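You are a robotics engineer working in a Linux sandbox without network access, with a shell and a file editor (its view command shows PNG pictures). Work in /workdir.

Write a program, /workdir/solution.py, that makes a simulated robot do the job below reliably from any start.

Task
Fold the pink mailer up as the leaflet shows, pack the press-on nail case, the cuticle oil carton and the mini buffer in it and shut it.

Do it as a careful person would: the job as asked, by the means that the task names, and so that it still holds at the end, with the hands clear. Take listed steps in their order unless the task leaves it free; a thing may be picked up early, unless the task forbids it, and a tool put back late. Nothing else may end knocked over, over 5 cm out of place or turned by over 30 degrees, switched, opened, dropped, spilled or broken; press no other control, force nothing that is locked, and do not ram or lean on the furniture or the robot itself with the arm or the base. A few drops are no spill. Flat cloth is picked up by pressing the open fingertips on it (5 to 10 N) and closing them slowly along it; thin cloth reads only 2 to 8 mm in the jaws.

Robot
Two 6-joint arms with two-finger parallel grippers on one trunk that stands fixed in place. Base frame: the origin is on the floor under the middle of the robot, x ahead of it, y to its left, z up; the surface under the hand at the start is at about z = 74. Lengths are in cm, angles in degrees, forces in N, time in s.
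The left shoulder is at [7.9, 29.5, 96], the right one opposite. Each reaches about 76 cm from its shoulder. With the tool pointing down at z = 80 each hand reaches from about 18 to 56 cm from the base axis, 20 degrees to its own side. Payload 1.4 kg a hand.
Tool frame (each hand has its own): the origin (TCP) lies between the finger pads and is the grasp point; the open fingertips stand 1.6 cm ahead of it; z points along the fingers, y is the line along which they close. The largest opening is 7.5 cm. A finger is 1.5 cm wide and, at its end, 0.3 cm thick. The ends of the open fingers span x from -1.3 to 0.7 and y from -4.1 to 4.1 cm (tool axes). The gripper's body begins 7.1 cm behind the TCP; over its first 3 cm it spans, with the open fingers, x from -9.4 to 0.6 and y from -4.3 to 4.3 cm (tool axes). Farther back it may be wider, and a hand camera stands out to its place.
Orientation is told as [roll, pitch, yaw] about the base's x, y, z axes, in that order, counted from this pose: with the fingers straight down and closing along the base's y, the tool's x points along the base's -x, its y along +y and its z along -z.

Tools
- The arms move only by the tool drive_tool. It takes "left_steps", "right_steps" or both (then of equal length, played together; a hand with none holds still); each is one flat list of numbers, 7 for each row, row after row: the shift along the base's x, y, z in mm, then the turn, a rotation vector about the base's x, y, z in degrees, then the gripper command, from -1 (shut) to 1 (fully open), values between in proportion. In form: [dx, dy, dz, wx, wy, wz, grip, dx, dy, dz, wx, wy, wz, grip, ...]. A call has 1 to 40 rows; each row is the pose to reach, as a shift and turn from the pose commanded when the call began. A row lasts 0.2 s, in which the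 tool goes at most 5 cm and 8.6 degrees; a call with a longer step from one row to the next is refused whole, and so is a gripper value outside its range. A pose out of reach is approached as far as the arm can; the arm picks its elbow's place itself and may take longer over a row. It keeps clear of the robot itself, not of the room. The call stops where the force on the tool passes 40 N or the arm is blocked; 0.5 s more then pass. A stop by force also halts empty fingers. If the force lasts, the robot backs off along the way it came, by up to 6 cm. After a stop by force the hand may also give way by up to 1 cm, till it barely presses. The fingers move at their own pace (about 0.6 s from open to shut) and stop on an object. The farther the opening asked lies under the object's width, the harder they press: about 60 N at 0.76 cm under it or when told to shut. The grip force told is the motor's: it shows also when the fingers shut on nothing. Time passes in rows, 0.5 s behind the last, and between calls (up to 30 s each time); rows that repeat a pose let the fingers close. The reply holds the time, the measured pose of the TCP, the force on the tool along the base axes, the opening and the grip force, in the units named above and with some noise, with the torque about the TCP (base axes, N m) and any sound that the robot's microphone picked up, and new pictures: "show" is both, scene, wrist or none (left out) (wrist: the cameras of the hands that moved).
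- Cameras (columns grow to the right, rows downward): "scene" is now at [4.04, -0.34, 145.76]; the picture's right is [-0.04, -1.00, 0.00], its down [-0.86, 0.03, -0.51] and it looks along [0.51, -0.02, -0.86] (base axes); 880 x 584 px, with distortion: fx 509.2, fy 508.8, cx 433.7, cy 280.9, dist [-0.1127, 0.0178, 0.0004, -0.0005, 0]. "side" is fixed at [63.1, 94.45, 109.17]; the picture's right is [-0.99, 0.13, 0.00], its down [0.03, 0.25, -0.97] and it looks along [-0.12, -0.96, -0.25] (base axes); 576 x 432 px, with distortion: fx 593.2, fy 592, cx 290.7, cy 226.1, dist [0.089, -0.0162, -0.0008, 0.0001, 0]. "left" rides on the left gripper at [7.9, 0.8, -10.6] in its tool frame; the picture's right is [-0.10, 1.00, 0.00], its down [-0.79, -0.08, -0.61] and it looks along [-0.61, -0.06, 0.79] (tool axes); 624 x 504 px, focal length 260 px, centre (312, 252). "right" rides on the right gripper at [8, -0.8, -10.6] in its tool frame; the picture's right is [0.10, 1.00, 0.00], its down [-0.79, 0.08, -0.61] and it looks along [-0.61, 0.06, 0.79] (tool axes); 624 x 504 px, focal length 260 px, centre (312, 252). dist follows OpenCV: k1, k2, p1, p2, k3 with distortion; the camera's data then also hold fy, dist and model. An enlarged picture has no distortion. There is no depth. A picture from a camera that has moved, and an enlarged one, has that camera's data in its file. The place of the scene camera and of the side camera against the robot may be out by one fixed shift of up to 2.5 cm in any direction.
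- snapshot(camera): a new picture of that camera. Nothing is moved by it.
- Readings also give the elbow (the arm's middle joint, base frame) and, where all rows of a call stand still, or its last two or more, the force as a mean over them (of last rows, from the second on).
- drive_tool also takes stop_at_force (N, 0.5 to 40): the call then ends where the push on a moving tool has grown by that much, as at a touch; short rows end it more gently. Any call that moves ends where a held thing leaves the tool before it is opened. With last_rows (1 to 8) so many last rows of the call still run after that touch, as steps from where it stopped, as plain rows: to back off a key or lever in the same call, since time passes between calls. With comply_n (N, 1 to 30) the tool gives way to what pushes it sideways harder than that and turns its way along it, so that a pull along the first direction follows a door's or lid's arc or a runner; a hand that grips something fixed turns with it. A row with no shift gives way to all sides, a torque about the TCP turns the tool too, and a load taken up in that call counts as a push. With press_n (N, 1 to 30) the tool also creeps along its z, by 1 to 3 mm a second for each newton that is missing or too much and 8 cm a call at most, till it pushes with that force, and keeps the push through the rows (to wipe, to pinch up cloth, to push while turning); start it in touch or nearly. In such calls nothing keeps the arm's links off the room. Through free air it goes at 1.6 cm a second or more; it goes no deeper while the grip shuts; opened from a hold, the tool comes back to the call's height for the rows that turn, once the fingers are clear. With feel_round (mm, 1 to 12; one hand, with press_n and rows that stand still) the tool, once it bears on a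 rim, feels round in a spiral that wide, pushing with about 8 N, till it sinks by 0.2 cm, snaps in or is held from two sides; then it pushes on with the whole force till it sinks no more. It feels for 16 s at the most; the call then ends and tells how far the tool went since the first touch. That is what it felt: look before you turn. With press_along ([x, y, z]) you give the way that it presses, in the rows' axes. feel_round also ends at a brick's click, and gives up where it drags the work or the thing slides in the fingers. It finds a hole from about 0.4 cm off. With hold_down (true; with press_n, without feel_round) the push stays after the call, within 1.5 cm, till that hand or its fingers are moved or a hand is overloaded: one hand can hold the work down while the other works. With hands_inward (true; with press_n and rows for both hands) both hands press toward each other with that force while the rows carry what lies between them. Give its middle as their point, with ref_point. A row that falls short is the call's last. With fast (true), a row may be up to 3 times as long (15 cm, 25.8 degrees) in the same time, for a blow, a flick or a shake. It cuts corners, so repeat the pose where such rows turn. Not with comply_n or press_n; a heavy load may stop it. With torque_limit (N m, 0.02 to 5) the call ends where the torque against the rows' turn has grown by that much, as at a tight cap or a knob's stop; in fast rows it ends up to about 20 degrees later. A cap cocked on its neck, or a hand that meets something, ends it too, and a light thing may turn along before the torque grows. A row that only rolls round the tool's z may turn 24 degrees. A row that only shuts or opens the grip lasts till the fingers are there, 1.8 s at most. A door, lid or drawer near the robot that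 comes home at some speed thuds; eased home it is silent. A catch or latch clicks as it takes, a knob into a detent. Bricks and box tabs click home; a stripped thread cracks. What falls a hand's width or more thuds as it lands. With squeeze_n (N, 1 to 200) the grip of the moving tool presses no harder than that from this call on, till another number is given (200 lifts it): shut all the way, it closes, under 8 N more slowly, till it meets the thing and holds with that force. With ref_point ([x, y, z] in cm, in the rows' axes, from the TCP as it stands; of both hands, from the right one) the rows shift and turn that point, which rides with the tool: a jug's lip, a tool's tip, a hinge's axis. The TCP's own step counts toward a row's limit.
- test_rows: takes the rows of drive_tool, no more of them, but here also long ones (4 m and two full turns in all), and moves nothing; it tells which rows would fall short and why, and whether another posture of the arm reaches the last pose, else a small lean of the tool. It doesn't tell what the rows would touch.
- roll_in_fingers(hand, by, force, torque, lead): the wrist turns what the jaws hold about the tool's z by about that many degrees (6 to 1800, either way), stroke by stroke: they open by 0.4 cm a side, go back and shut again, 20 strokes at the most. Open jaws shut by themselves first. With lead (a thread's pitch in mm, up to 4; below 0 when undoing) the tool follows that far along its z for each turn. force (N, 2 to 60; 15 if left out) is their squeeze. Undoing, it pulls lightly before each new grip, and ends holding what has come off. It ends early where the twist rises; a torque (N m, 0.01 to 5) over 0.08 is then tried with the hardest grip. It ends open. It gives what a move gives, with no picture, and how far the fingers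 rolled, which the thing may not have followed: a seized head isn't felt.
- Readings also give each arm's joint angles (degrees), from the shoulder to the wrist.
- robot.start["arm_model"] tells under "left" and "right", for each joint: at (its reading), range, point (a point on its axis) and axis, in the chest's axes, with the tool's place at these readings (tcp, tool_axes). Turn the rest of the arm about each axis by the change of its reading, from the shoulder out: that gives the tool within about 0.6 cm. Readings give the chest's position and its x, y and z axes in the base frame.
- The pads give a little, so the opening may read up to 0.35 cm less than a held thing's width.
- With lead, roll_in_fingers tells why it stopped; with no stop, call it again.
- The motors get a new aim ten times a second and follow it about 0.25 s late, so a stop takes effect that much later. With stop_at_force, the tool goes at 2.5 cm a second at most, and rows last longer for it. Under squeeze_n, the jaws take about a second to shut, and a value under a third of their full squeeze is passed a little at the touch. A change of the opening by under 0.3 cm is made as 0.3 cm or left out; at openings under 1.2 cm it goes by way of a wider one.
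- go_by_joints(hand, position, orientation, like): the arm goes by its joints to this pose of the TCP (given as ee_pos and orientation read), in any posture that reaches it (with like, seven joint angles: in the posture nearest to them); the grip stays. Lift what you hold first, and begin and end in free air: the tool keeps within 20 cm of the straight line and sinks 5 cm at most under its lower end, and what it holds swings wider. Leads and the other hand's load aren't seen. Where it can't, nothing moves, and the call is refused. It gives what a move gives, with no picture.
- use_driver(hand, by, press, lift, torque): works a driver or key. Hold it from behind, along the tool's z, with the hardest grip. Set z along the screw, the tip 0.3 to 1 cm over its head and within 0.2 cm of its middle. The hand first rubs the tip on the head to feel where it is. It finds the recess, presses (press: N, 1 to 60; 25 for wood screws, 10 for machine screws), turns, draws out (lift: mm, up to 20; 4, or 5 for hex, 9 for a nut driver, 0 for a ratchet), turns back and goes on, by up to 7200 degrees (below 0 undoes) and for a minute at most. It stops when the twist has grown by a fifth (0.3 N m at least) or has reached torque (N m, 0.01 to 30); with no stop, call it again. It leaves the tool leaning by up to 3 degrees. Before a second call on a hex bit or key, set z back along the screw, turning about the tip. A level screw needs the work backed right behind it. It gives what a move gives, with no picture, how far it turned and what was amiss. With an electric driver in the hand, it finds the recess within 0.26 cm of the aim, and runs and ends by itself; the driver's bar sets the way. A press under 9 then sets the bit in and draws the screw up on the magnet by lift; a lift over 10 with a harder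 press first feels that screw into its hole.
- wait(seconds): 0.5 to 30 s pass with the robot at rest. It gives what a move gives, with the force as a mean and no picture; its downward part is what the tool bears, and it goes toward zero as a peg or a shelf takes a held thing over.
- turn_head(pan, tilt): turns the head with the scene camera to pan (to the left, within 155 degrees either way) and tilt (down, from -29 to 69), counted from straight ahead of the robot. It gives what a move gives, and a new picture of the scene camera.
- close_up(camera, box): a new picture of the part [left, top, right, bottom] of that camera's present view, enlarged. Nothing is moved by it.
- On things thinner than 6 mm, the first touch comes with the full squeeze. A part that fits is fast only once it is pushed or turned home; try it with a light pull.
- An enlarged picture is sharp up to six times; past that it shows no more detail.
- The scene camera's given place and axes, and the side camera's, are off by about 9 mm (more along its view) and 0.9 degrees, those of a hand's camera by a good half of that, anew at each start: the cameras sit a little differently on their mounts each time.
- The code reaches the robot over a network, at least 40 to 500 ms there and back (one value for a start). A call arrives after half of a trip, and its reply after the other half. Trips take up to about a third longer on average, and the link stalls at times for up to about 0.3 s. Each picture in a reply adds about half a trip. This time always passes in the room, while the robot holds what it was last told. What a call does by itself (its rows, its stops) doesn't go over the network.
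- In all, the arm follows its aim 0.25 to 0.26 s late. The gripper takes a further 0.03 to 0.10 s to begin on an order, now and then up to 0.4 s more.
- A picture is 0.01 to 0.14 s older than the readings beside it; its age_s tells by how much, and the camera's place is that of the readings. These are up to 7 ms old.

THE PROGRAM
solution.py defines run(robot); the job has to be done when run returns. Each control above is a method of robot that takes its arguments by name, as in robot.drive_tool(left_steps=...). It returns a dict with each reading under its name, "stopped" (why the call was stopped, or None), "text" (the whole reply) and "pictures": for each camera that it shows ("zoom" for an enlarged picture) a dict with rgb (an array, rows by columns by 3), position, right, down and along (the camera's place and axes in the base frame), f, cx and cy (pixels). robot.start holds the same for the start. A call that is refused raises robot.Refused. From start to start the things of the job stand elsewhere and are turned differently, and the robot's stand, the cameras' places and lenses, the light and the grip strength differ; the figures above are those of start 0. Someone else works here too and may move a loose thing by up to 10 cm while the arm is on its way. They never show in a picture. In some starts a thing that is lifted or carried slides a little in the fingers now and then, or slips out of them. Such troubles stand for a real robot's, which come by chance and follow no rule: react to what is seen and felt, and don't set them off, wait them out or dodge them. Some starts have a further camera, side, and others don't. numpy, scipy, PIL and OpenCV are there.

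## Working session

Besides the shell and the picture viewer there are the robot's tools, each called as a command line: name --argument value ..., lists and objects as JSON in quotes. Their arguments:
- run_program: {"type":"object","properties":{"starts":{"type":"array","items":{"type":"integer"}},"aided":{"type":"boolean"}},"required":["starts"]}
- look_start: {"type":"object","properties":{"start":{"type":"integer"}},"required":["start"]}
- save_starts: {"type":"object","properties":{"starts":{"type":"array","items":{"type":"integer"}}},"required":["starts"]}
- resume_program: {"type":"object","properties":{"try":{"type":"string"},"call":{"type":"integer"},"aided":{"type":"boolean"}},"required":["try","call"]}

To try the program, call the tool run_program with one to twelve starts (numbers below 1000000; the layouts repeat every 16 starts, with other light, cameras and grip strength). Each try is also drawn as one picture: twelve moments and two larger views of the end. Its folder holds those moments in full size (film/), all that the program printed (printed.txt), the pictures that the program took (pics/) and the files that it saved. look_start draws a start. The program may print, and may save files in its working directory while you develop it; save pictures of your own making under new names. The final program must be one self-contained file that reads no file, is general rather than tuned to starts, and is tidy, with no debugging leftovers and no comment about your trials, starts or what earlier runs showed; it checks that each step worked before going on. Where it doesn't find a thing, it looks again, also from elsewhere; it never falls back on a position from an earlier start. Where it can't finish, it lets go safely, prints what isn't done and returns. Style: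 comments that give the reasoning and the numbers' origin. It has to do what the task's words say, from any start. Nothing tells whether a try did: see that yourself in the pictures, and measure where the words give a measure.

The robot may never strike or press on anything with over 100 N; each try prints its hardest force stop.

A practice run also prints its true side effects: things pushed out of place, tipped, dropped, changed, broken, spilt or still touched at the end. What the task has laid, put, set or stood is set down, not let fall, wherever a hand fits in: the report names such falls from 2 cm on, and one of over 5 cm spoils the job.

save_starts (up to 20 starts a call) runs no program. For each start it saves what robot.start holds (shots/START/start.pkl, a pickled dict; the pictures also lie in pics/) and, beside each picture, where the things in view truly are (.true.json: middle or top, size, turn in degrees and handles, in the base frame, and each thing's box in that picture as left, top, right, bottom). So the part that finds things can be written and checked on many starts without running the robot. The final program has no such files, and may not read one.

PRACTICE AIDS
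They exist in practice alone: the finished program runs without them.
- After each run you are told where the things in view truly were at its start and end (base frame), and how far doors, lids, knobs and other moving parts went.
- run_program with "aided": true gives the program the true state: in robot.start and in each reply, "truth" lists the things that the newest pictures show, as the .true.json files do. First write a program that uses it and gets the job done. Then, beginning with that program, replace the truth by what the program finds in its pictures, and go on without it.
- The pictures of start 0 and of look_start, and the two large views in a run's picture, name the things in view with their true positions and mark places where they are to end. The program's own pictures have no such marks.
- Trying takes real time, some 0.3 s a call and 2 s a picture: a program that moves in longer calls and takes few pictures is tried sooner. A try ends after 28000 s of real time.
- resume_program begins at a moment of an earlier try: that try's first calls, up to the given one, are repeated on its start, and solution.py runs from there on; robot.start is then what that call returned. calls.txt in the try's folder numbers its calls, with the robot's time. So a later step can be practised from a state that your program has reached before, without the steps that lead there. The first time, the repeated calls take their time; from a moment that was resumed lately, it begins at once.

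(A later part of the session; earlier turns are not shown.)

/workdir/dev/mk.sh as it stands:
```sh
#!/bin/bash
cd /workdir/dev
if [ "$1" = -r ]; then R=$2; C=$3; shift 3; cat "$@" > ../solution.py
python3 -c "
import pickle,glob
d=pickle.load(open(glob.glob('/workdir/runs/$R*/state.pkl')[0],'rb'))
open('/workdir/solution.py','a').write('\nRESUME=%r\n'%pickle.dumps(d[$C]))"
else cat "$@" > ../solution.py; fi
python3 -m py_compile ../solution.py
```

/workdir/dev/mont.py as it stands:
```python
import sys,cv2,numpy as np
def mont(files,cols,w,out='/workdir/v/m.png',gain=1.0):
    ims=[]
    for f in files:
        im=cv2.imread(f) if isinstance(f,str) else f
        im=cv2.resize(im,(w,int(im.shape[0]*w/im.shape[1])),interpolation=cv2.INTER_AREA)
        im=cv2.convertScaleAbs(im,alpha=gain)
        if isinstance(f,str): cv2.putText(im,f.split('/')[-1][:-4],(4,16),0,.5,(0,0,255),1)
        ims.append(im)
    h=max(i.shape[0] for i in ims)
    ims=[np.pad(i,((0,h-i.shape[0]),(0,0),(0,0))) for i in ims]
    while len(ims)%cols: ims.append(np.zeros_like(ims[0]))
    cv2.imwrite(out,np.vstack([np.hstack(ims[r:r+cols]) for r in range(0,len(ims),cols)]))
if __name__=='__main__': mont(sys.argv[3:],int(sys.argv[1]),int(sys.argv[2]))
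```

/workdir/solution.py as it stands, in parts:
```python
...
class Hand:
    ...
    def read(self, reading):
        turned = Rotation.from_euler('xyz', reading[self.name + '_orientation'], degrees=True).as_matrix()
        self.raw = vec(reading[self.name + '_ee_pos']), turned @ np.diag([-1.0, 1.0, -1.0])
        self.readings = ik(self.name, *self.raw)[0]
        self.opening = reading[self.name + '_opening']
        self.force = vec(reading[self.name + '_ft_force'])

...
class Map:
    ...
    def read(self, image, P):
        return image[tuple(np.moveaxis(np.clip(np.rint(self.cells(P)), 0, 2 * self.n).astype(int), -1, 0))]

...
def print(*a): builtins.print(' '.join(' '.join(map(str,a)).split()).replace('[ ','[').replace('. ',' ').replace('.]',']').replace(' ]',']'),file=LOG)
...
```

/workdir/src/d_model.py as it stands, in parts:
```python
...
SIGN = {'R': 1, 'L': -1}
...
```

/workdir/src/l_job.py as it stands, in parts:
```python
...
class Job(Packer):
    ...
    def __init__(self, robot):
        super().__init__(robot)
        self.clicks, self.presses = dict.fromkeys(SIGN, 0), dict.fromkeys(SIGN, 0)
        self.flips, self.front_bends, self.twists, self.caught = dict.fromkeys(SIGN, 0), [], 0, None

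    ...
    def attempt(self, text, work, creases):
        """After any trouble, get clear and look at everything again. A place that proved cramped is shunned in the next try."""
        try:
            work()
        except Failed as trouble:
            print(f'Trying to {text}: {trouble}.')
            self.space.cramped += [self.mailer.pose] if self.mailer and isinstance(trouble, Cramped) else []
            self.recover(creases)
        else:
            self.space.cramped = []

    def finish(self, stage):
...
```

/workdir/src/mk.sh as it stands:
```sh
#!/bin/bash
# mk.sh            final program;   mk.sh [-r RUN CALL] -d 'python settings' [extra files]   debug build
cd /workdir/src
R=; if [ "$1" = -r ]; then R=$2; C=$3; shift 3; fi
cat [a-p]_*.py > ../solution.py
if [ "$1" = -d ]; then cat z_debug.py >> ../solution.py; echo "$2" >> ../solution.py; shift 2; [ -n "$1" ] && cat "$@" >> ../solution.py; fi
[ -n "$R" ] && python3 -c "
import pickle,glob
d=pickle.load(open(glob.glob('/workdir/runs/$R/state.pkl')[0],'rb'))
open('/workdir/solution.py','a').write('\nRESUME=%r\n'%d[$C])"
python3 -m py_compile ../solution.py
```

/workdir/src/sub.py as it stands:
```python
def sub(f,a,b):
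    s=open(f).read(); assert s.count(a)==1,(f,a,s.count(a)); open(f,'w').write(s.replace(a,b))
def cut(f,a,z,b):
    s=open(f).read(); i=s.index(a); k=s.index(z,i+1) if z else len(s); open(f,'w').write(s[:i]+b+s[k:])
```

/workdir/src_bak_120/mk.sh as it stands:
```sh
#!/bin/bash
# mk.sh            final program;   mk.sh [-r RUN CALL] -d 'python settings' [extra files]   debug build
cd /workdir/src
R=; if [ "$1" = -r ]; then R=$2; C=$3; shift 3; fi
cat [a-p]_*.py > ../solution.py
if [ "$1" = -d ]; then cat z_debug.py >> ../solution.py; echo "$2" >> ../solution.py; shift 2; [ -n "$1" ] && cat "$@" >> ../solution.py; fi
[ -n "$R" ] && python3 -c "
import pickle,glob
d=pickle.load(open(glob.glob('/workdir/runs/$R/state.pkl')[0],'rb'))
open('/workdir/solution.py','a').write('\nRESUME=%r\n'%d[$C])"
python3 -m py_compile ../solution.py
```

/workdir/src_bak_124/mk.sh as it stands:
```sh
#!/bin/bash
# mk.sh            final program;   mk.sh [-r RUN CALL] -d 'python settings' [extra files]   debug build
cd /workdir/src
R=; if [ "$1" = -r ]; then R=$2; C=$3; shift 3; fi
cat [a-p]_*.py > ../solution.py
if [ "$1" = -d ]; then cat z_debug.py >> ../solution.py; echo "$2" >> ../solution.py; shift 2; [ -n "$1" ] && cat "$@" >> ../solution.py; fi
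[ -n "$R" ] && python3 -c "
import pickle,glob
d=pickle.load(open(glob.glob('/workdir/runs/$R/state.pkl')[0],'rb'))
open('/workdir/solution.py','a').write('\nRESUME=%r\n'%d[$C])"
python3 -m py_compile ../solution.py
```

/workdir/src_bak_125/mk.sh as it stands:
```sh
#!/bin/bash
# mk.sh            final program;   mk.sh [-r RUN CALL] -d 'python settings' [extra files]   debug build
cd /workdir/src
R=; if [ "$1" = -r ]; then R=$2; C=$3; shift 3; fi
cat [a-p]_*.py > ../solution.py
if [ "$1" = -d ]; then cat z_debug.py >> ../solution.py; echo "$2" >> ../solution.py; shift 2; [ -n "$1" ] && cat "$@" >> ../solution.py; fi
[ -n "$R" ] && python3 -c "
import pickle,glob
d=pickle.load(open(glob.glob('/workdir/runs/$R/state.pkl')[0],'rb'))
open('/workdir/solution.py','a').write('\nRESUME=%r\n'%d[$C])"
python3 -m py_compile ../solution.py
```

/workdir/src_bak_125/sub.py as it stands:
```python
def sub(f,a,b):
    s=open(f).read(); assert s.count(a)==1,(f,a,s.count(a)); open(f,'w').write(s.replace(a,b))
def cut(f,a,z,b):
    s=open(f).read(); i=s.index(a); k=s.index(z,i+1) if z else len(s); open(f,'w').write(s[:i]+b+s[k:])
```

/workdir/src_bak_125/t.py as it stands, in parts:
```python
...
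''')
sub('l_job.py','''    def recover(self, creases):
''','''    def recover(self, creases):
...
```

```bash
cd /workdir/src; python3 - <<'E'
from sub import *
sub('l_job.py',"A place that proved cramped is shunned in the next try.","A place that is cramped, or brings the same trouble twice, is shunned.")
sub('l_job.py',"""            self.space.cramped += [self.mailer.pose] if self.mailer and isinstance(trouble, Cramped) else []
""","""            if self.mailer and (isinstance(trouble, Cramped) or str(trouble) == self.trouble):
                self.space.cramped.append(self.mailer.pose)
            self.trouble = str(trouble)
""")
sub('l_job.py',"            self.space.cramped = []\n","            self.space.cramped, self.trouble = [], None\n")
sub('l_job.py',"self.twists, self.caught = dict.fromkeys(SIGN, 0), [], 0, None","self.twists = dict.fromkeys(SIGN, 0), [], 0\n        self.caught = self.trouble = None")
E
ls ../runs/125_start31/film | tr '\n' ' '; cd ../runs/125_start31; f=$(ls pics/*scene.png); python3 /workdir/dev/mont.py 3 420 $(echo "$f" | head -1) $(echo "$f" | sed -n 14p) $(echo "$f" | tail -1)
```

```text
00_0s.png 01_96s.png 02_255s.png 03_502s.png 04_811s.png 05_967s.png 06_1225s.png 07_1337s.png 08_1407s.png 09_1552s.png 10_1654s.png 11_1665s.png 
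```

View /workdir/v/m.png

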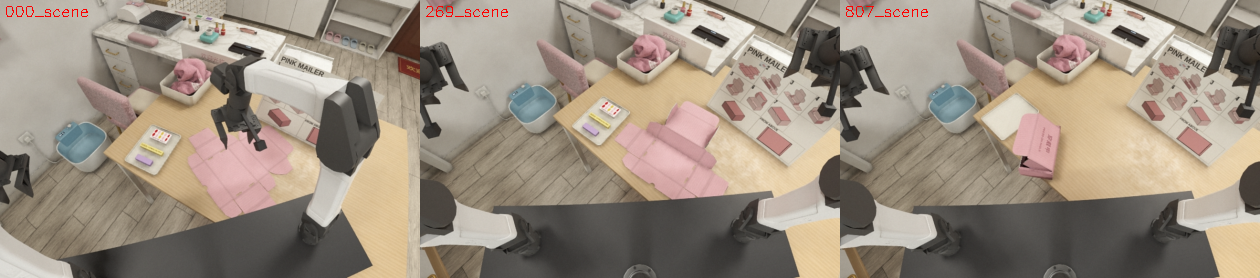

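```bash
cd /workdir && cp -r src src_bak_130 && cd src && ./mk.sh -d 'TRIES=5; MAX_TIME=6000' && python3 -c "
import ast,sys
src=open('/workdir/solution.py').read()
ast.parse(src); print(len(src.splitlines()))
" && python3 -m pyflakes /workdir/solution.py 2>/dev/null | head; wc -l *.py; df -h /workdir | tail -1
```

```text
2805
   110 a_geo.py
   121 b_arm.py
   206 c_rig.py
   144 d_model.py
    52 dry.py
   233 e_see.py
    27 ev.py
   157 f_find.py
    17 fmap.py
   204 g_plan.py
   496 h_ways.py
   306 i_bench.py
   280 j_fold.py
   180 k_pack.py
   224 l_job.py
    63 lib.py
     4 sub.py
     6 sv.py
     8 t.py
    19 t2.py
    14 t3.py
    11 trm.py
    27 x1.py
    13 x2.py
   143 z_debug.py
  3065 total
/dev/vda        252G  6.5G   75G   8% /
```

```bash
cd /workdir/src && cat l_job.py i_bench.py
```

```text
# ---------------------------------------------------------------- the job

# The arms are short and their wrists turn little, so each stage has its own best place and turn for the base (x, y, yaw).
FOR_WING = {'R': (36, -12, -135), 'L': (32, -11, -88)}
FOR_WALLS, FOR_SIDES, FOR_PACKING, FOR_LID = (38, -12, -135), (41, -11, -84), (37, -9, -90), (39, -5, -158)
FOR_REFOLD = {'wingR': (33, -13, -128), 'wingL': (36, -16, -88)}
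UPRIGHT_WING, TURNED_EAR = 80, 74
FRONT_ENOUGH = 149  # after less the front wall leans out, and its ears then stand too high for the side walls to roll over them
RIDGE = 9.2         # where the top of a side wall is highest until its tabs are home
TRIES = 7
EARS = ('fearR', 'bearR', 'fearL', 'bearL')
HOLDS = {'L': [AT_EAR], 'R': [AT_SIDE]}


def wing_sweeps(name, rest):
    """A finger that fits under a low wing may lack the reach to fold it right over. Then it first raises it for a better one."""
    return [sweep_over(name, 168, 10.6, rest)] + [sweep_over(name, 85, 10.6, rest, 1.3)] * (rest < 35)


def wing_works(mailer, side):
    name, holds = 'wing' + side, [ON_LID[side]]
    rest = mailer.angle[name]
    return ([({}, [flip_up(name, 12)], holds)] * (rest < 7)
            + [({name: angle}, wing_sweeps(name, angle), holds) for angle in {max(rest, 14), max(rest, 40)}])


def side_works(side):
    ears = dict.fromkeys(EARS, 90)
    return [(ears, [roll_over(side)], HOLDS[side]), ({**ears, **dict.fromkeys(wall_creases(side), 90)}, [press_top(side, RIDGE, 14)], [])]


def side_doubts(side):
    return {'outer' + side: 24, 'inner' + side: 24, 'back': 10, 'front': 4}


def front_works(rest):
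    """While the wall is lifted, the base has to be held near it or it tilts. Then that hand makes way for the wall."""
    angles = {'back': 78, 'lid': -55, 'front': rest}
    return ([(angles, [sweep_over('front', 100, 19, rest, rocked=rest < ROCK)], [AFTER_ROCKING if rest < ROCK else BY_FRONT])] * (rest < 30)
            + [({**angles, 'front': max(rest, 45)}, [sweep_over('front', FRONT_BEND, 19, 45)], [ON_BASE])])


class Job(Packer):
    """The steps of the leaflet. The wings are bent first, because they are the only handles that the flat blank has."""

    def __init__(self, robot):
        super().__init__(robot)
        self.clicks, self.presses = dict.fromkeys(SIGN, 0), dict.fromkeys(SIGN, 0)
        self.flips, self.front_bends, self.twists = dict.fromkeys(SIGN, 0), [], 0
        self.caught = self.trouble = None

    def raise_wing(self):
        """The blank is hard to turn before it has a handle, so the wing that has more room as it lies comes first."""
        def task(side):
            return (*FOR_WING[side][:2], FOR_WING[side][2] if handles(self.mailer) else self.mailer.yaw), wing_works(self.mailer, side)

        def merit(side):
            return best_stand(self.space, self.mailer, *task(side))[0] + 0.1 * (side == 'L') + self.mailer.angle['wing' + side]
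        sides = [side for side in SIGN if self.mailer.angle['wing' + side] <= UPRIGHT_WING]
        side = sides[0] if len(sides) == 1 else max(sides, key=merit)
        name = 'wing' + side
        self.stand(*task(side))
        for _ in range(2):
            if self.mailer.angle[name] < 7:
                self.flips[side] += 1
                self.flip(name, [ON_LID[side]], (9, 11, 13, 15)[self.flips[side] % 4])
        if self.mailer.angle[name] >= 7:
            self.sweep(name, wing_sweeps(name, self.mailer.angle[name]), [ON_LID[side]])

    def raise_back(self):
        self.stand(FOR_WALLS, [({}, Z_FOLDS, [BY_BACK])] + front_works(0))
        self.back_wall()
        self.survey(back=15, lid=15, bearR=6, bearL=6)

    def raise_front(self):
        self.stand(FOR_WALLS, front_works(self.mailer.angle['front']))
        upright = self.mailer.angle['front'] >= 30
        bend = self.sweep('front', *front_works(self.mailer.angle['front'])[0][1:], most=14)
        self.front_bends += [bend] * upright

    def front_stands(self):
        return self.mailer.angle['front'] > 66 and (max(self.front_bends, default=0) > FRONT_ENOUGH or len(self.front_bends) > 2)

    def turn_ear(self, name):
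        """The place is chosen for the ears that are still to come too, which saves sliding."""
        later = [ear for ear in EARS if self.mailer.angle[ear] <= TURNED_EAR]
        self.stand(FOR_SIDES, [(dict.fromkeys(later[:k], 90), [swing_in(ear)], [AT_FRONT]) for k, ear in enumerate(later)] + side_works('L')[:1])
        before = self.mailer.angle[name]
        self.swing(name, [AT_FRONT])
        if self.mailer.angle[name] < min(before + 15, 60):
            raise Cramped('the ear did not turn from there')

    def close_side(self, side):
        clicks = self.rig.clicks
        try:
            if self.mailer.stands(side):
                self.presses[side] += 1
                if self.presses[side] > 1:
                    self.squeeze_wall(side)
                self.press_tabs(side, RIDGE + (0.3, 0, -0.3)[self.presses[side] % 3], min(12 + 4 * self.presses[side], HARDEST))
            else:
                self.presses[side] = 0
                self.stand(FOR_SIDES, side_works(side), 0.9)
                self.side_wall(side, HOLDS[side])
        finally:
            self.clicks[side] += self.rig.clicks - clicks
        self.survey(**side_doubts(side))
        if self.clicks[side] > 1:
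            self.mailer = self.mailer.but(**dict.fromkeys(wall_creases(side), 90)).settled()

    def square_wing(self, name):
        """A wing that leans inward is in the tuck flap's way, and one that leans outward catches on the side wall."""
        if self.mailer.angle[name] > 94:
            self.stand(self.mailer.pose, [({}, EASE_WING[name], ON_BOX)])
            self.twist(EASE_WING[name], **{name: 90})
        else:
            self.stand(FOR_REFOLD[name], [({}, [refold(name)], ON_BOX)])
            self.refold_wing(name)
        self.caught = None
        self.survey(**{name: 8})

    def bend_tuck(self):
        """This also opens the lid, if it is half shut."""
        self.stand(FOR_LID, [({}, BEND_TUCK, ON_BOX), ({'lid': -49, 'tuck': 80}, [tuck_in()], ON_BOX)])
        self.twist(BEND_TUCK, tuck=76, lid=np.interp(self.mailer.angle['lid'], (-60, 0), (-49, -28)))
        self.twists += 1

    def tucked(self):
        return self.mailer.angle['lid'] > max(55, 160 - self.mailer.angle['tuck'])

    def close_lid(self):
        self.twists = 0
        try:
            if self.tucked():
                self.stand(FOR_LID, [({}, [press_lid()], [])])
                self.press_again(HARDEST)
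            else:
                self.stand(FOR_LID, [({}, [tuck_in()], ON_BOX)])
                self.shut(21)
        except Failed as trouble:
            self.mailer = self.mailer.but(tuck=min(self.mailer.angle['tuck'], 98))
            self.caught = min(EASE_WING, key=self.mailer.angle.get) if isinstance(trouble, Jammed) else None
            raise
        self.survey(lid=25, tuck=20)

    def stages(self):
        """Lists of steps. A step is a name, whether it is done, the work, and the creases in doubt if that breaks off."""
        def bent(name, least):
            return lambda: self.mailer.angle[name] > least

        def side_wall(side):
            # Each of its two tabs clicks as it goes home.
            return ('roll the side walls in', lambda: self.mailer.stands(side) and (self.clicks[side] > 1 or self.presses[side] > 2),
                    partial(self.close_side, side), side_doubts(side))

        def wings(least, most):
            return [('set the wings square', lambda name=name: self.tucked() or (least < self.mailer.angle[name] < most and name != self.caught),
                     partial(self.square_wing, name), {'lid': 10, name: 10}) for name in EASE_WING]
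        yield [('find the mailer', lambda: self.mailer is not None, self.survey, {})]
        yield [('bend the wings', lambda some=some: some(self.mailer.angle['wing' + side] > UPRIGHT_WING for side in SIGN),
                self.raise_wing, {'wingR': 26, 'wingL': 26}) for some in (any, all)]
        yield [('raise the back wall', bent('back', 52), self.raise_back, {'back': 20, 'lid': 20, 'wingR': 10})]
        yield [('raise the front wall', self.front_stands, self.raise_front, {'front': 26, 'fearR': 11, 'fearL': 11})]
        yield [('turn the ears in', bent(ear, TURNED_EAR), partial(self.turn_ear, ear), {'back': 10, ear: 24}) for ear in EARS] + [side_wall('L')]
        yield [side_wall(side) for side in 'LR']
        yield [('pack the ' + name, lambda name=name: name in self.packed, partial(self.pack, name), {}) for name in GOODS]
        yield [('put the tray back', lambda: self.tray_home is None or norm(self.space.things[TRAY].centre - self.tray_home) < 2.5,
                lambda: self.drag_tray(self.tray_home), {})]
        yield from ([step] for step in wings(85, 97))
        # A finger slides off a flap that stands at much less than a right angle, instead of laying it over.
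        yield [('shut the lid', lambda: self.tucked() or self.mailer.angle['lid'] < 8, self.bend_tuck, {'lid': 30, 'tuck': 20}), *wings(81, 100),
               ('bend the tuck flap', lambda: self.tucked() or self.mailer.angle['tuck'] > 77 - 6 * self.twists, self.bend_tuck, {'lid': 22, 'tuck': 25}),
               ('shut the lid', lambda: self.tucked() and self.mailer.angle['lid'] > 83, self.close_lid, {'lid': 30, 'tuck': 20})]

    def recover(self, creases):
        for side in SIGN:
            if self.presses[side] and self.clicks[side] < 2:
                creases = {**side_doubts(side), **creases}
        for _ in range(3):
            try:
                self.back_off()
                self.space.things = {name: thing for name, thing in self.space.things.items() if name == TRAY}
                self.survey(**creases)
                return
            except Failed as trouble:
                print(f'While getting clear: {trouble}.')
                creases = {'back': 10, 'lid': 15, **creases}

    def attempt(self, text, work, creases):
        """After any trouble, get clear and look at everything again. A place that is cramped, or brings the same trouble twice, is shunned."""
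        try:
            work()
        except Failed as trouble:
            print(f'Trying to {text}: {trouble}.')
            if self.mailer and (isinstance(trouble, Cramped) or str(trouble) == self.trouble):
                self.space.cramped.append(self.mailer.pose)
            self.trouble = str(trouble)
            self.recover(creases)
        else:
            self.space.cramped, self.trouble = [], None

    def finish(self, stage):
        """Work at the first step that is not done, for a later look may show that an earlier one has failed."""
        tries = [0] * len(stage)
        while True:
            k = next((k for k, (_, done, *_) in enumerate(stage) if not done()), None)
            if k is None or tries[k] == TRIES:
                return [] if k is None else stage[k:]
            tries[k] += 1
            self.attempt(stage[k][0], *stage[k][2:])

    def do(self):
        stages = list(self.stages())
        for k, stage in enumerate(stages):
            left = self.finish(stage)
            if left:
                self.recover({})
                print('Not done: ' + ', '.join(dict.fromkeys(text for text, *_ in sum(stages[k + 1:], left))) + '.')
                return
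        print('The mailer is folded, packed and shut.')


def run(robot):
    Job(robot).do()
# ---------------------------------------------------------------- keeping track

GAZES = ((-3, 60), (-25, 62), (22, 58), (-3, 45))  # pan and tilt; the first shows all that the hands can reach
TIPPED = 21  # with its lid leaning back, the mailer may also come to rest on its tuck flap, rocked back this far


class Eyes:
    """The head's camera tells where things are. A hand's camera tells where that hand is among them."""

    def __init__(self, robot):
        self.rig, self.space = Rig(robot), Space()
        self.hands = self.rig.hands
        self.mailer = self.wood = self.gaze = self.head = None
        self.head_turn, self.head_shift = np.eye(3), np.zeros(3)
        self.woods = {name: wood_colour(View(robot.start['pictures'][name])) for name in HANDS}

    def balls(self, name, pad=0.0):
        hand = self.hands[name]
        X, r, _ = body(name, *hand.pose, hand.opening)
        return X, r + pad

    def head_view(self, around=None, gaze=None):
        """The whole scene in a direction, or a close-up around some points."""
        if around is None:
            picture = self.rig.picture('scene') if gaze == self.gaze else self.rig.call('turn_head', pan=gaze[0], tilt=gaze[1])['pictures']['scene']
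        else:
            px, size = project(self.head, around), self.head['rgb'].shape[1::-1]
            box = *np.clip(px.min(0) - 30, 0, np.subtract(size, 60)), *np.clip(px.max(0) + 30, 60, size)
            picture = self.rig.call('close_up', camera='scene', box=[int(a) for a in box])['pictures']['zoom']
        view = View(picture, None, [ball for name in HANDS for ball in zip(*self.balls(name, 1.0))])
        view.turn, view.shift = self.head_turn, self.head_shift
        plate = [(CHEST[1][0] + 0.3, y, CHEST[1][2]) for y in range(-45, 46, 5)] + [(0, y, CHEST[1][2]) for y in (45, -45)]
        cv2.fillPoly(view.blind, [np.int32(project(view.camera, vec(plate)))], 1)
        if around is None:
            self.gaze, self.head = gaze, view.camera
        return view

    def hand_view(self, name, load=()):
        hand, picture = self.hands[name], self.rig.picture(name)
        p, R = hand.raw
        if hand.opening > 6 and len(hand.mounts) < 7:
            hand.mounts += [d for d in [mount_error(picture, p, R, hand.opening)] if d is not None]
        place, turn = picture['position'] + R @ np.median(hand.mounts or [np.zeros(3)], 0), hand.pose[1] @ R.T
        picture = {**picture, 'position': hand.pose[0] + turn @ (place - p), **{k: turn @ picture[k] for k in ('right', 'down', 'along')}}
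        own = list(zip(*self.balls(name, 0.45)))[:len(BALLS) - 4]
        own += [(hand.pose[0] + hand.pose[1] @ point + UP, 1.8) for point in load]
        view = View(picture, hand.pose[0], own + list(zip(*self.balls(OTHER[name], 1.3))))
        # Many pictures show little but the mailer, so a camera keeps the most wooden colour that it has seen.
        self.woods[name] = min(self.woods[name], wood_colour(view), key=lambda wood: 2 * wood[0] - wood[1])
        return view

    def search(self, thing, view=None):
        """Find a thing near its last place or anywhere, turning the head if need be. Gives it and the view."""
        for gaze in GAZES:
            view = view or self.head_view(gaze=gaze)
            self.wood = self.wood or wood_colour(view)
            for radius, turn in ((13, 36), (42, 180)):
                found, score = find(view, self.wood, thing, radius, turn)
                if score > (0.36 if thing.name == CASE else 0.45) + 0.2 * (turn < 180):
                    return found, view
            view = None
        raise Failed(f'the {thing.name} is not to be seen')

    def make_out(self, view, mailer, creases):
        """Fit the mailer closely. If it has another shape than was thought, the rough search may have put it wrong."""
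        shapes = [with_angles(self.mailer, [(name, angle)]) for name, spread in creases.items() for angle in likely_angles(mailer, name, spread, 25)]
        found = [find(view, self.wood, state, 18, 48) for state in [mailer] + shapes]
        mailer = found[np.argmax([score + 0.04 * (k == 0) for k, (_, score) in enumerate(found)])][0]
        close, fits = self.head_view(mailer.rims()), []
        for base in (0, TIPPED):
            state = mailer if base == mailer.angle['base'] else find(view, self.wood, self.mailer.but(base=base), 18, 48)[0]
            state = refine([close], fit(close, state, place=1, yaw=3, **doubts(state, 5, **creases))[0], 6, **creases)
            state, share = fit(close, state, place=0.3, yaw=1, reach=1, **doubts(state, 3))
            fits.append((agreement(close, state) - base / 3, share, state))
            if share > 0.8 or mailer.angle['back'] < 40:
                break
        _, share, mailer = max(fits, key=lambda result: result[0])
        if share < 0.55:
            raise Failed('the mailer does not look as it should')
        return mailer

    def take_stock(self, **creases):
        """Find mailer, tray and table afresh. The head's camera is put where, on average, it agrees with the hands."""
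        fixes = np.vstack([hand.fixes for hand in self.hands.values()])
        offset = fixes.sum(0) / max(len(fixes), 1) * (1, 1, 0, 0, 0, 0)
        self.head_shift = self.head_shift - offset[:3]
        for hand in self.hands.values():
            hand.fixes, hand.shift = hand.fixes - offset, hand.shift - offset[:3]
        mailer, view = self.search(self.mailer or Mailer((45, -5), 0))
        if self.mailer is None:
            # The flat blank's size and shape tell the camera's height and tilt.
            mailer = fit(view, mailer, turn=0.6, shift=1.5, place=9, yaw=9)[0]
            self.head_turn, self.head_shift = view.turn, view.shift
        else:
            mailer = self.make_out(view, mailer, creases)
        self.mailer, tray = mailer.settled(), self.search(self.space.things.get(TRAY) or Thing(TRAY, vec(55, 5, TABLE), 0), view)[0]
        self.space.things[TRAY], self.space.table = tray, self.space.table or Table(view, self.wood, mailer, tray)
        self.space.table.map.middle -= offset[:3]

    def register(self, name, view, **creases):
        """Fit a hand's view to the mailer. If that takes more than a hand is ever off, the mailer has been moved."""
        def guesses():
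            yield np.eye(3), ZERO, 1
            seen = find(view, self.woods[name], self.mailer, 6, 12)[0]
            turn = rot(UP, self.mailer.yaw - seen.yaw)
            yield turn, self.mailer.centre - view.pivot - turn @ (seen.centre - view.pivot), 1
            for shift in (ZERO, *1.5 * arm_plane(np.arange(0, 360, 90))[0]):
                yield np.eye(3), shift, 1.4
        fits, hand = [], self.hands[name]
        for view.turn, view.shift, doubt in guesses():
            mailer, found = fit(view, self.mailer, turn=2.5 * doubt, shift=0.7 * doubt, reach=2.5 * doubt, **doubts(self.mailer, 2.5, **creases))
            fits.append((agreement(view, mailer), found, mailer, view.turn, view.shift))
            view.turn, view.shift = np.eye(3), ZERO
            if found > (0.8 if len(hand.fixes) else 0.9):
                break
        _, found, mailer, view.turn, view.shift = max(fits, key=lambda result: result[0])
        if found < 0.5 or norm(hand.shift + view.shift) > (3.5 if len(hand.fixes) > 4 else 5.5):
            raise Failed(f'the {name} hand does not see the mailer where it was')
        return mailer

    def put_right(self, name, view):
        self.hands[name].put_right(view.shift, view.turn)
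        self.space.bias[name] = self.hands[name].bias

    def look(self, name, **creases):
        """Put a hand's pose right by what its camera shows of the mailer, and the creases that it is to work on."""
        view = self.hand_view(name, self.space.loads.get(name, ()))
        self.mailer = self.register(name, view, **creases).settled()
        self.put_right(name, view)
        return view

    def measure(self, name, **creases):
        """See with two cameras what has become of the creases that a hand has worked on."""
        head, view = self.head_view(self.mailer.rims()), self.hand_view(name)
        mailer, found = fit(head, self.mailer, place=0.7, yaw=2.5, **creases)
        if found < 0.8 and self.held:
            # The work may have turned the mailer round the hand that holds it.
            pivot = self.hands[self.held.hand].pose[0]
            turned = [self.mailer.moved(pivot + rot(UP, by) @ (self.mailer.centre - pivot), self.mailer.yaw + by) for by in (-13, -6, 6, 13)]
            fits = [(mailer, found)] + [fit(head, state, place=0.7, yaw=2.5, **creases) for state in turned]
            mailer, found = fits[np.argmax([agreement(head, state) - 3 * (k > 0) for k, (state, _) in enumerate(fits)])]
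        if found > 0.6:
            self.mailer = self.mailer.moved(mailer.centre, mailer.yaw)
        mailer = refine([head, view], self.register(name, view, **creases), 2.5, **creases)
        self.mailer = fit(view, mailer, turn=1, shift=0.3, reach=1, **doubts(mailer, 2.5))[0].settled()
        self.put_right(name, view)


class Bench(Eyes):
    """Both hands at the mailer: getting about, holding it, and sliding it to where they can work on it."""

    held = None

    def travel(self, name, p, R, jaws=None):
        """Go to a pose through free air. With no jaws given, the grip stays as it is."""
        hand = self.hands[name]
        if norm(p - hand.aim[0]) > 15 or norm(rotvec(R @ hand.aim[1].T)) > 45:
            hand.forget_posture()
        slim = None if jaws is None else min(jaws, hand.jaws)
        for _ in range(2):
            poses, room = self.space.route(name, hand.aim, (p, R), hand.opening if slim is None else slim, self.mailer, self.balls(OTHER[name]))
            if room > -0.3:
                self.rig.move(name, [Step(*pose, slim) for pose in poses] + [Step(jaws=jaws)], stride=3.5)
                hand.check_aim()
                return
            if not self.held or self.held.hand == name:
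                self.park(OTHER[name])
        raise Cramped(f'the {name} hand found no free way')

    def park(self, name):
        hand = self.hands[name]
        if norm(hand.aim[0] - PARKED[name][0]) > 6:
            if self.mailer:
                poses, _ = self.space.route(name, hand.aim, PARKED[name], hand.jaws, self.mailer, self.balls(OTHER[name]))
            else:
                poses = zip(*fk(name, np.linspace(hand.joints, ik(name, *PARKED[name])[0], 12)))
            self.rig.move(name, [Step(*pose) for pose in poses] + [Step(jaws=WIDE)], stride=3.5, squeeze_n=200)
            hand.check_aim()

    def clear_view(self):
        self.let_go()
        for name in sorted(HANDS, key=lambda name: -self.hands[name].pose[0][2]):
            self.park(name)

    def survey(self, **creases):
        """Look at everything with the hands out of the way. A mailer that has rocked back is set on its base again."""
        self.clear_view()
        self.take_stock(**creases)
        if self.mailer.angle['base']:
            self.hold(self.plan([RIGHTING], []))
            self.mailer = self.mailer.but(base=0)
            self.clear_view()
            self.take_stock(**creases)

    def approach(self, plan):
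        """Bring a hand to the first step of a plan. Its jaws stay open until its camera's mount is known."""
        step = plan.steps(self.mailer)[0]
        self.travel(plan.hand, step.p, step.R, WIDE if len(self.hands[plan.hand].mounts) < 3 else step.jaws)

    def touch_down(self, name, over, pressing):
        """Meet a surface at 2 cm a second, for a faster touch is a blow, and then press."""
        self.rig.move(name, [over])
        self.rig.move(name, [pressing._replace(push=-6 * UP)], stride=0.4)
        # If it has met the surface early, the stiff arm would press far too hard.
        hand = self.hands[name]
        p, R = hand.pose
        hand.shift = hand.shift + np.clip((hand.aim[0] - p) @ R[:, 2], 0, 1) * R[:, 2]
        self.rig.move(name, [pressing], stride=0.8)

    def feel(self, name, level, most):
        """A fingertip that presses on something tells its own height better than the camera does."""
        hand = self.hands[name]
        p, R = hand.pose
        error = level - (p + fingertip(R, hand.opening, -UP) - corner_drop(R))[2]
        hand.shift = hand.shift + np.clip(error, -most, most) * UP
        return error

    def grip(self, plan, name):
        """Close on a panel. Gives the rest of the plan's steps for the spot and the turn at which the jaws did close."""
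        rig, hand, steps = self.rig, self.hands[plan.hand], plan.steps(self.mailer)
        rig.move(hand.name, steps[:2], stride=1.5)
        rig.settle(hand.name, steps[1])
        rig.go(hand.name, jaws=0)
        (p, R), (Q, t) = hand.pose, steps[2].mailer.frame(name)
        if norm(p - steps[1].p) > 2 or hand.opening < CARD / 3:
            raise Failed('the jaws did not get over the card')
        return list(plan.way.steps(self.mailer, Q.T @ R, ((p + TIP * R[:, 2] - t) @ Q)[:2]))[2:]

    def hold(self, plan, look=True):
        self.approach(plan)
        if not plan.way.pinched:
            if look:
                self.look(plan.hand)
            steps = plan.steps(self.mailer)
            self.touch_down(plan.hand, *steps[1:3])
            self.rig.move(plan.hand, steps[3:], stride=1.5)
        else:
            self.look(plan.hand, **{plan.way.pinched: 4})
            steps = self.grip(plan, plan.way.pinched)
            self.rig.move(plan.hand, steps[1:], stride=1.0)
        self.held, self.mailer = plan, steps[-1].mailer

    def lean_back(self, angle):
        """The hand that holds a back ear turns the back wall to an angle."""
        hand, by = self.hands[self.held.hand], angle - self.mailer.angle['back']
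        (p, R), Q, pivot = hand.aim, rot(self.mailer.u, by), self.mailer.crease('back')[0]
        self.rig.go(hand.name, pivot + Q @ (p - pivot), Q @ R, push=hand.push, stride=1)
        self.mailer = self.mailer.but(back=angle)

    def let_go(self):
        if self.held:
            if self.held.way is AT_EAR and not self.mailer.stands('L'):
                self.lean_back(64)  # where it would spring to
            name, pinched, self.held = self.held.hand, self.held.way.pinched, None
            p, R = self.hands[name].pose
            if pinched:
                self.rig.move(name, [Step(p, R), Step(jaws=3)], rest=3)
                self.rig.go(name, p - 6 * R[:, 2])
            else:
                self.rig.move(name, [Step(p + 0.5 * UP, R), Step(p + 4 * UP)])

    def back_off(self):
        """Whatever the hands were about: ease the push, open the jaws, and draw the fingers out along their length."""
        holder, self.held, self.space.loads = self.held and self.held.hand, None, {}
        for name in sorted(HANDS, key=lambda name: name == holder):
            hand = self.hands[name]
            if self.mailer and hand.pose[0][2] < TABLE + 26:
                # Bent card springs back and takes the soft hand along, so the aim follows it twice.
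                for step in (lambda p, R: Step(), Step, Step, lambda p, R: Step(jaws=WIDE if p[2] > TABLE + 9 else max(hand.opening + 1, 3), push=hand.push),
                             lambda p, R: Step(p - 7 * R[:, 2]), lambda p, R: Step(p + max(3, TABLE + 16 - p[2]) * UP)):
                    with suppress(Failed):
                        self.rig.move(name, [step(*hand.pose)], stride=1.2, rest=2)

    def plan(self, ways, holds):
        plan = choose(self.space, self.mailer, ways, holds, self.held)
        if not plan or plan.room < 0:
            raise Cramped('the hands have no room')
        return plan

    def prepare(self, ways, holds):
        """Choose how to do a piece of work, hold the mailer for it, and bring the working hand over its start."""
        plan = self.plan(ways, holds)
        old, new = self.held, plan.hold
        if not (old and new and (old.way, old.i, old.hand) == (new.way, new.i, new.hand)):
            self.let_go()
            self.park(plan.hand if new else OTHER[plan.hand])
            if new:
                self.hold(new)
        self.approach(plan)
        return plan

    def stand(self, home, works, inertia=0.5):
        """Slide the mailer to a place near home where the hands have room for these works, unless it is at one."""
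        for inertia in (inertia, 1.2):
            goal = best_stand(self.space, self.mailer, home, works, inertia)[1]
            for near in (0.8, 2, 3):
                if apart(goal.pose, self.mailer.pose) > near:
                    plan = plan_slide(self.space, self.mailer, goal)
                    self.let_go()
                    self.park(OTHER[plan.hand])
                    self.hold(plan)
                    self.survey()
            if goal is self.mailer:
                return
```

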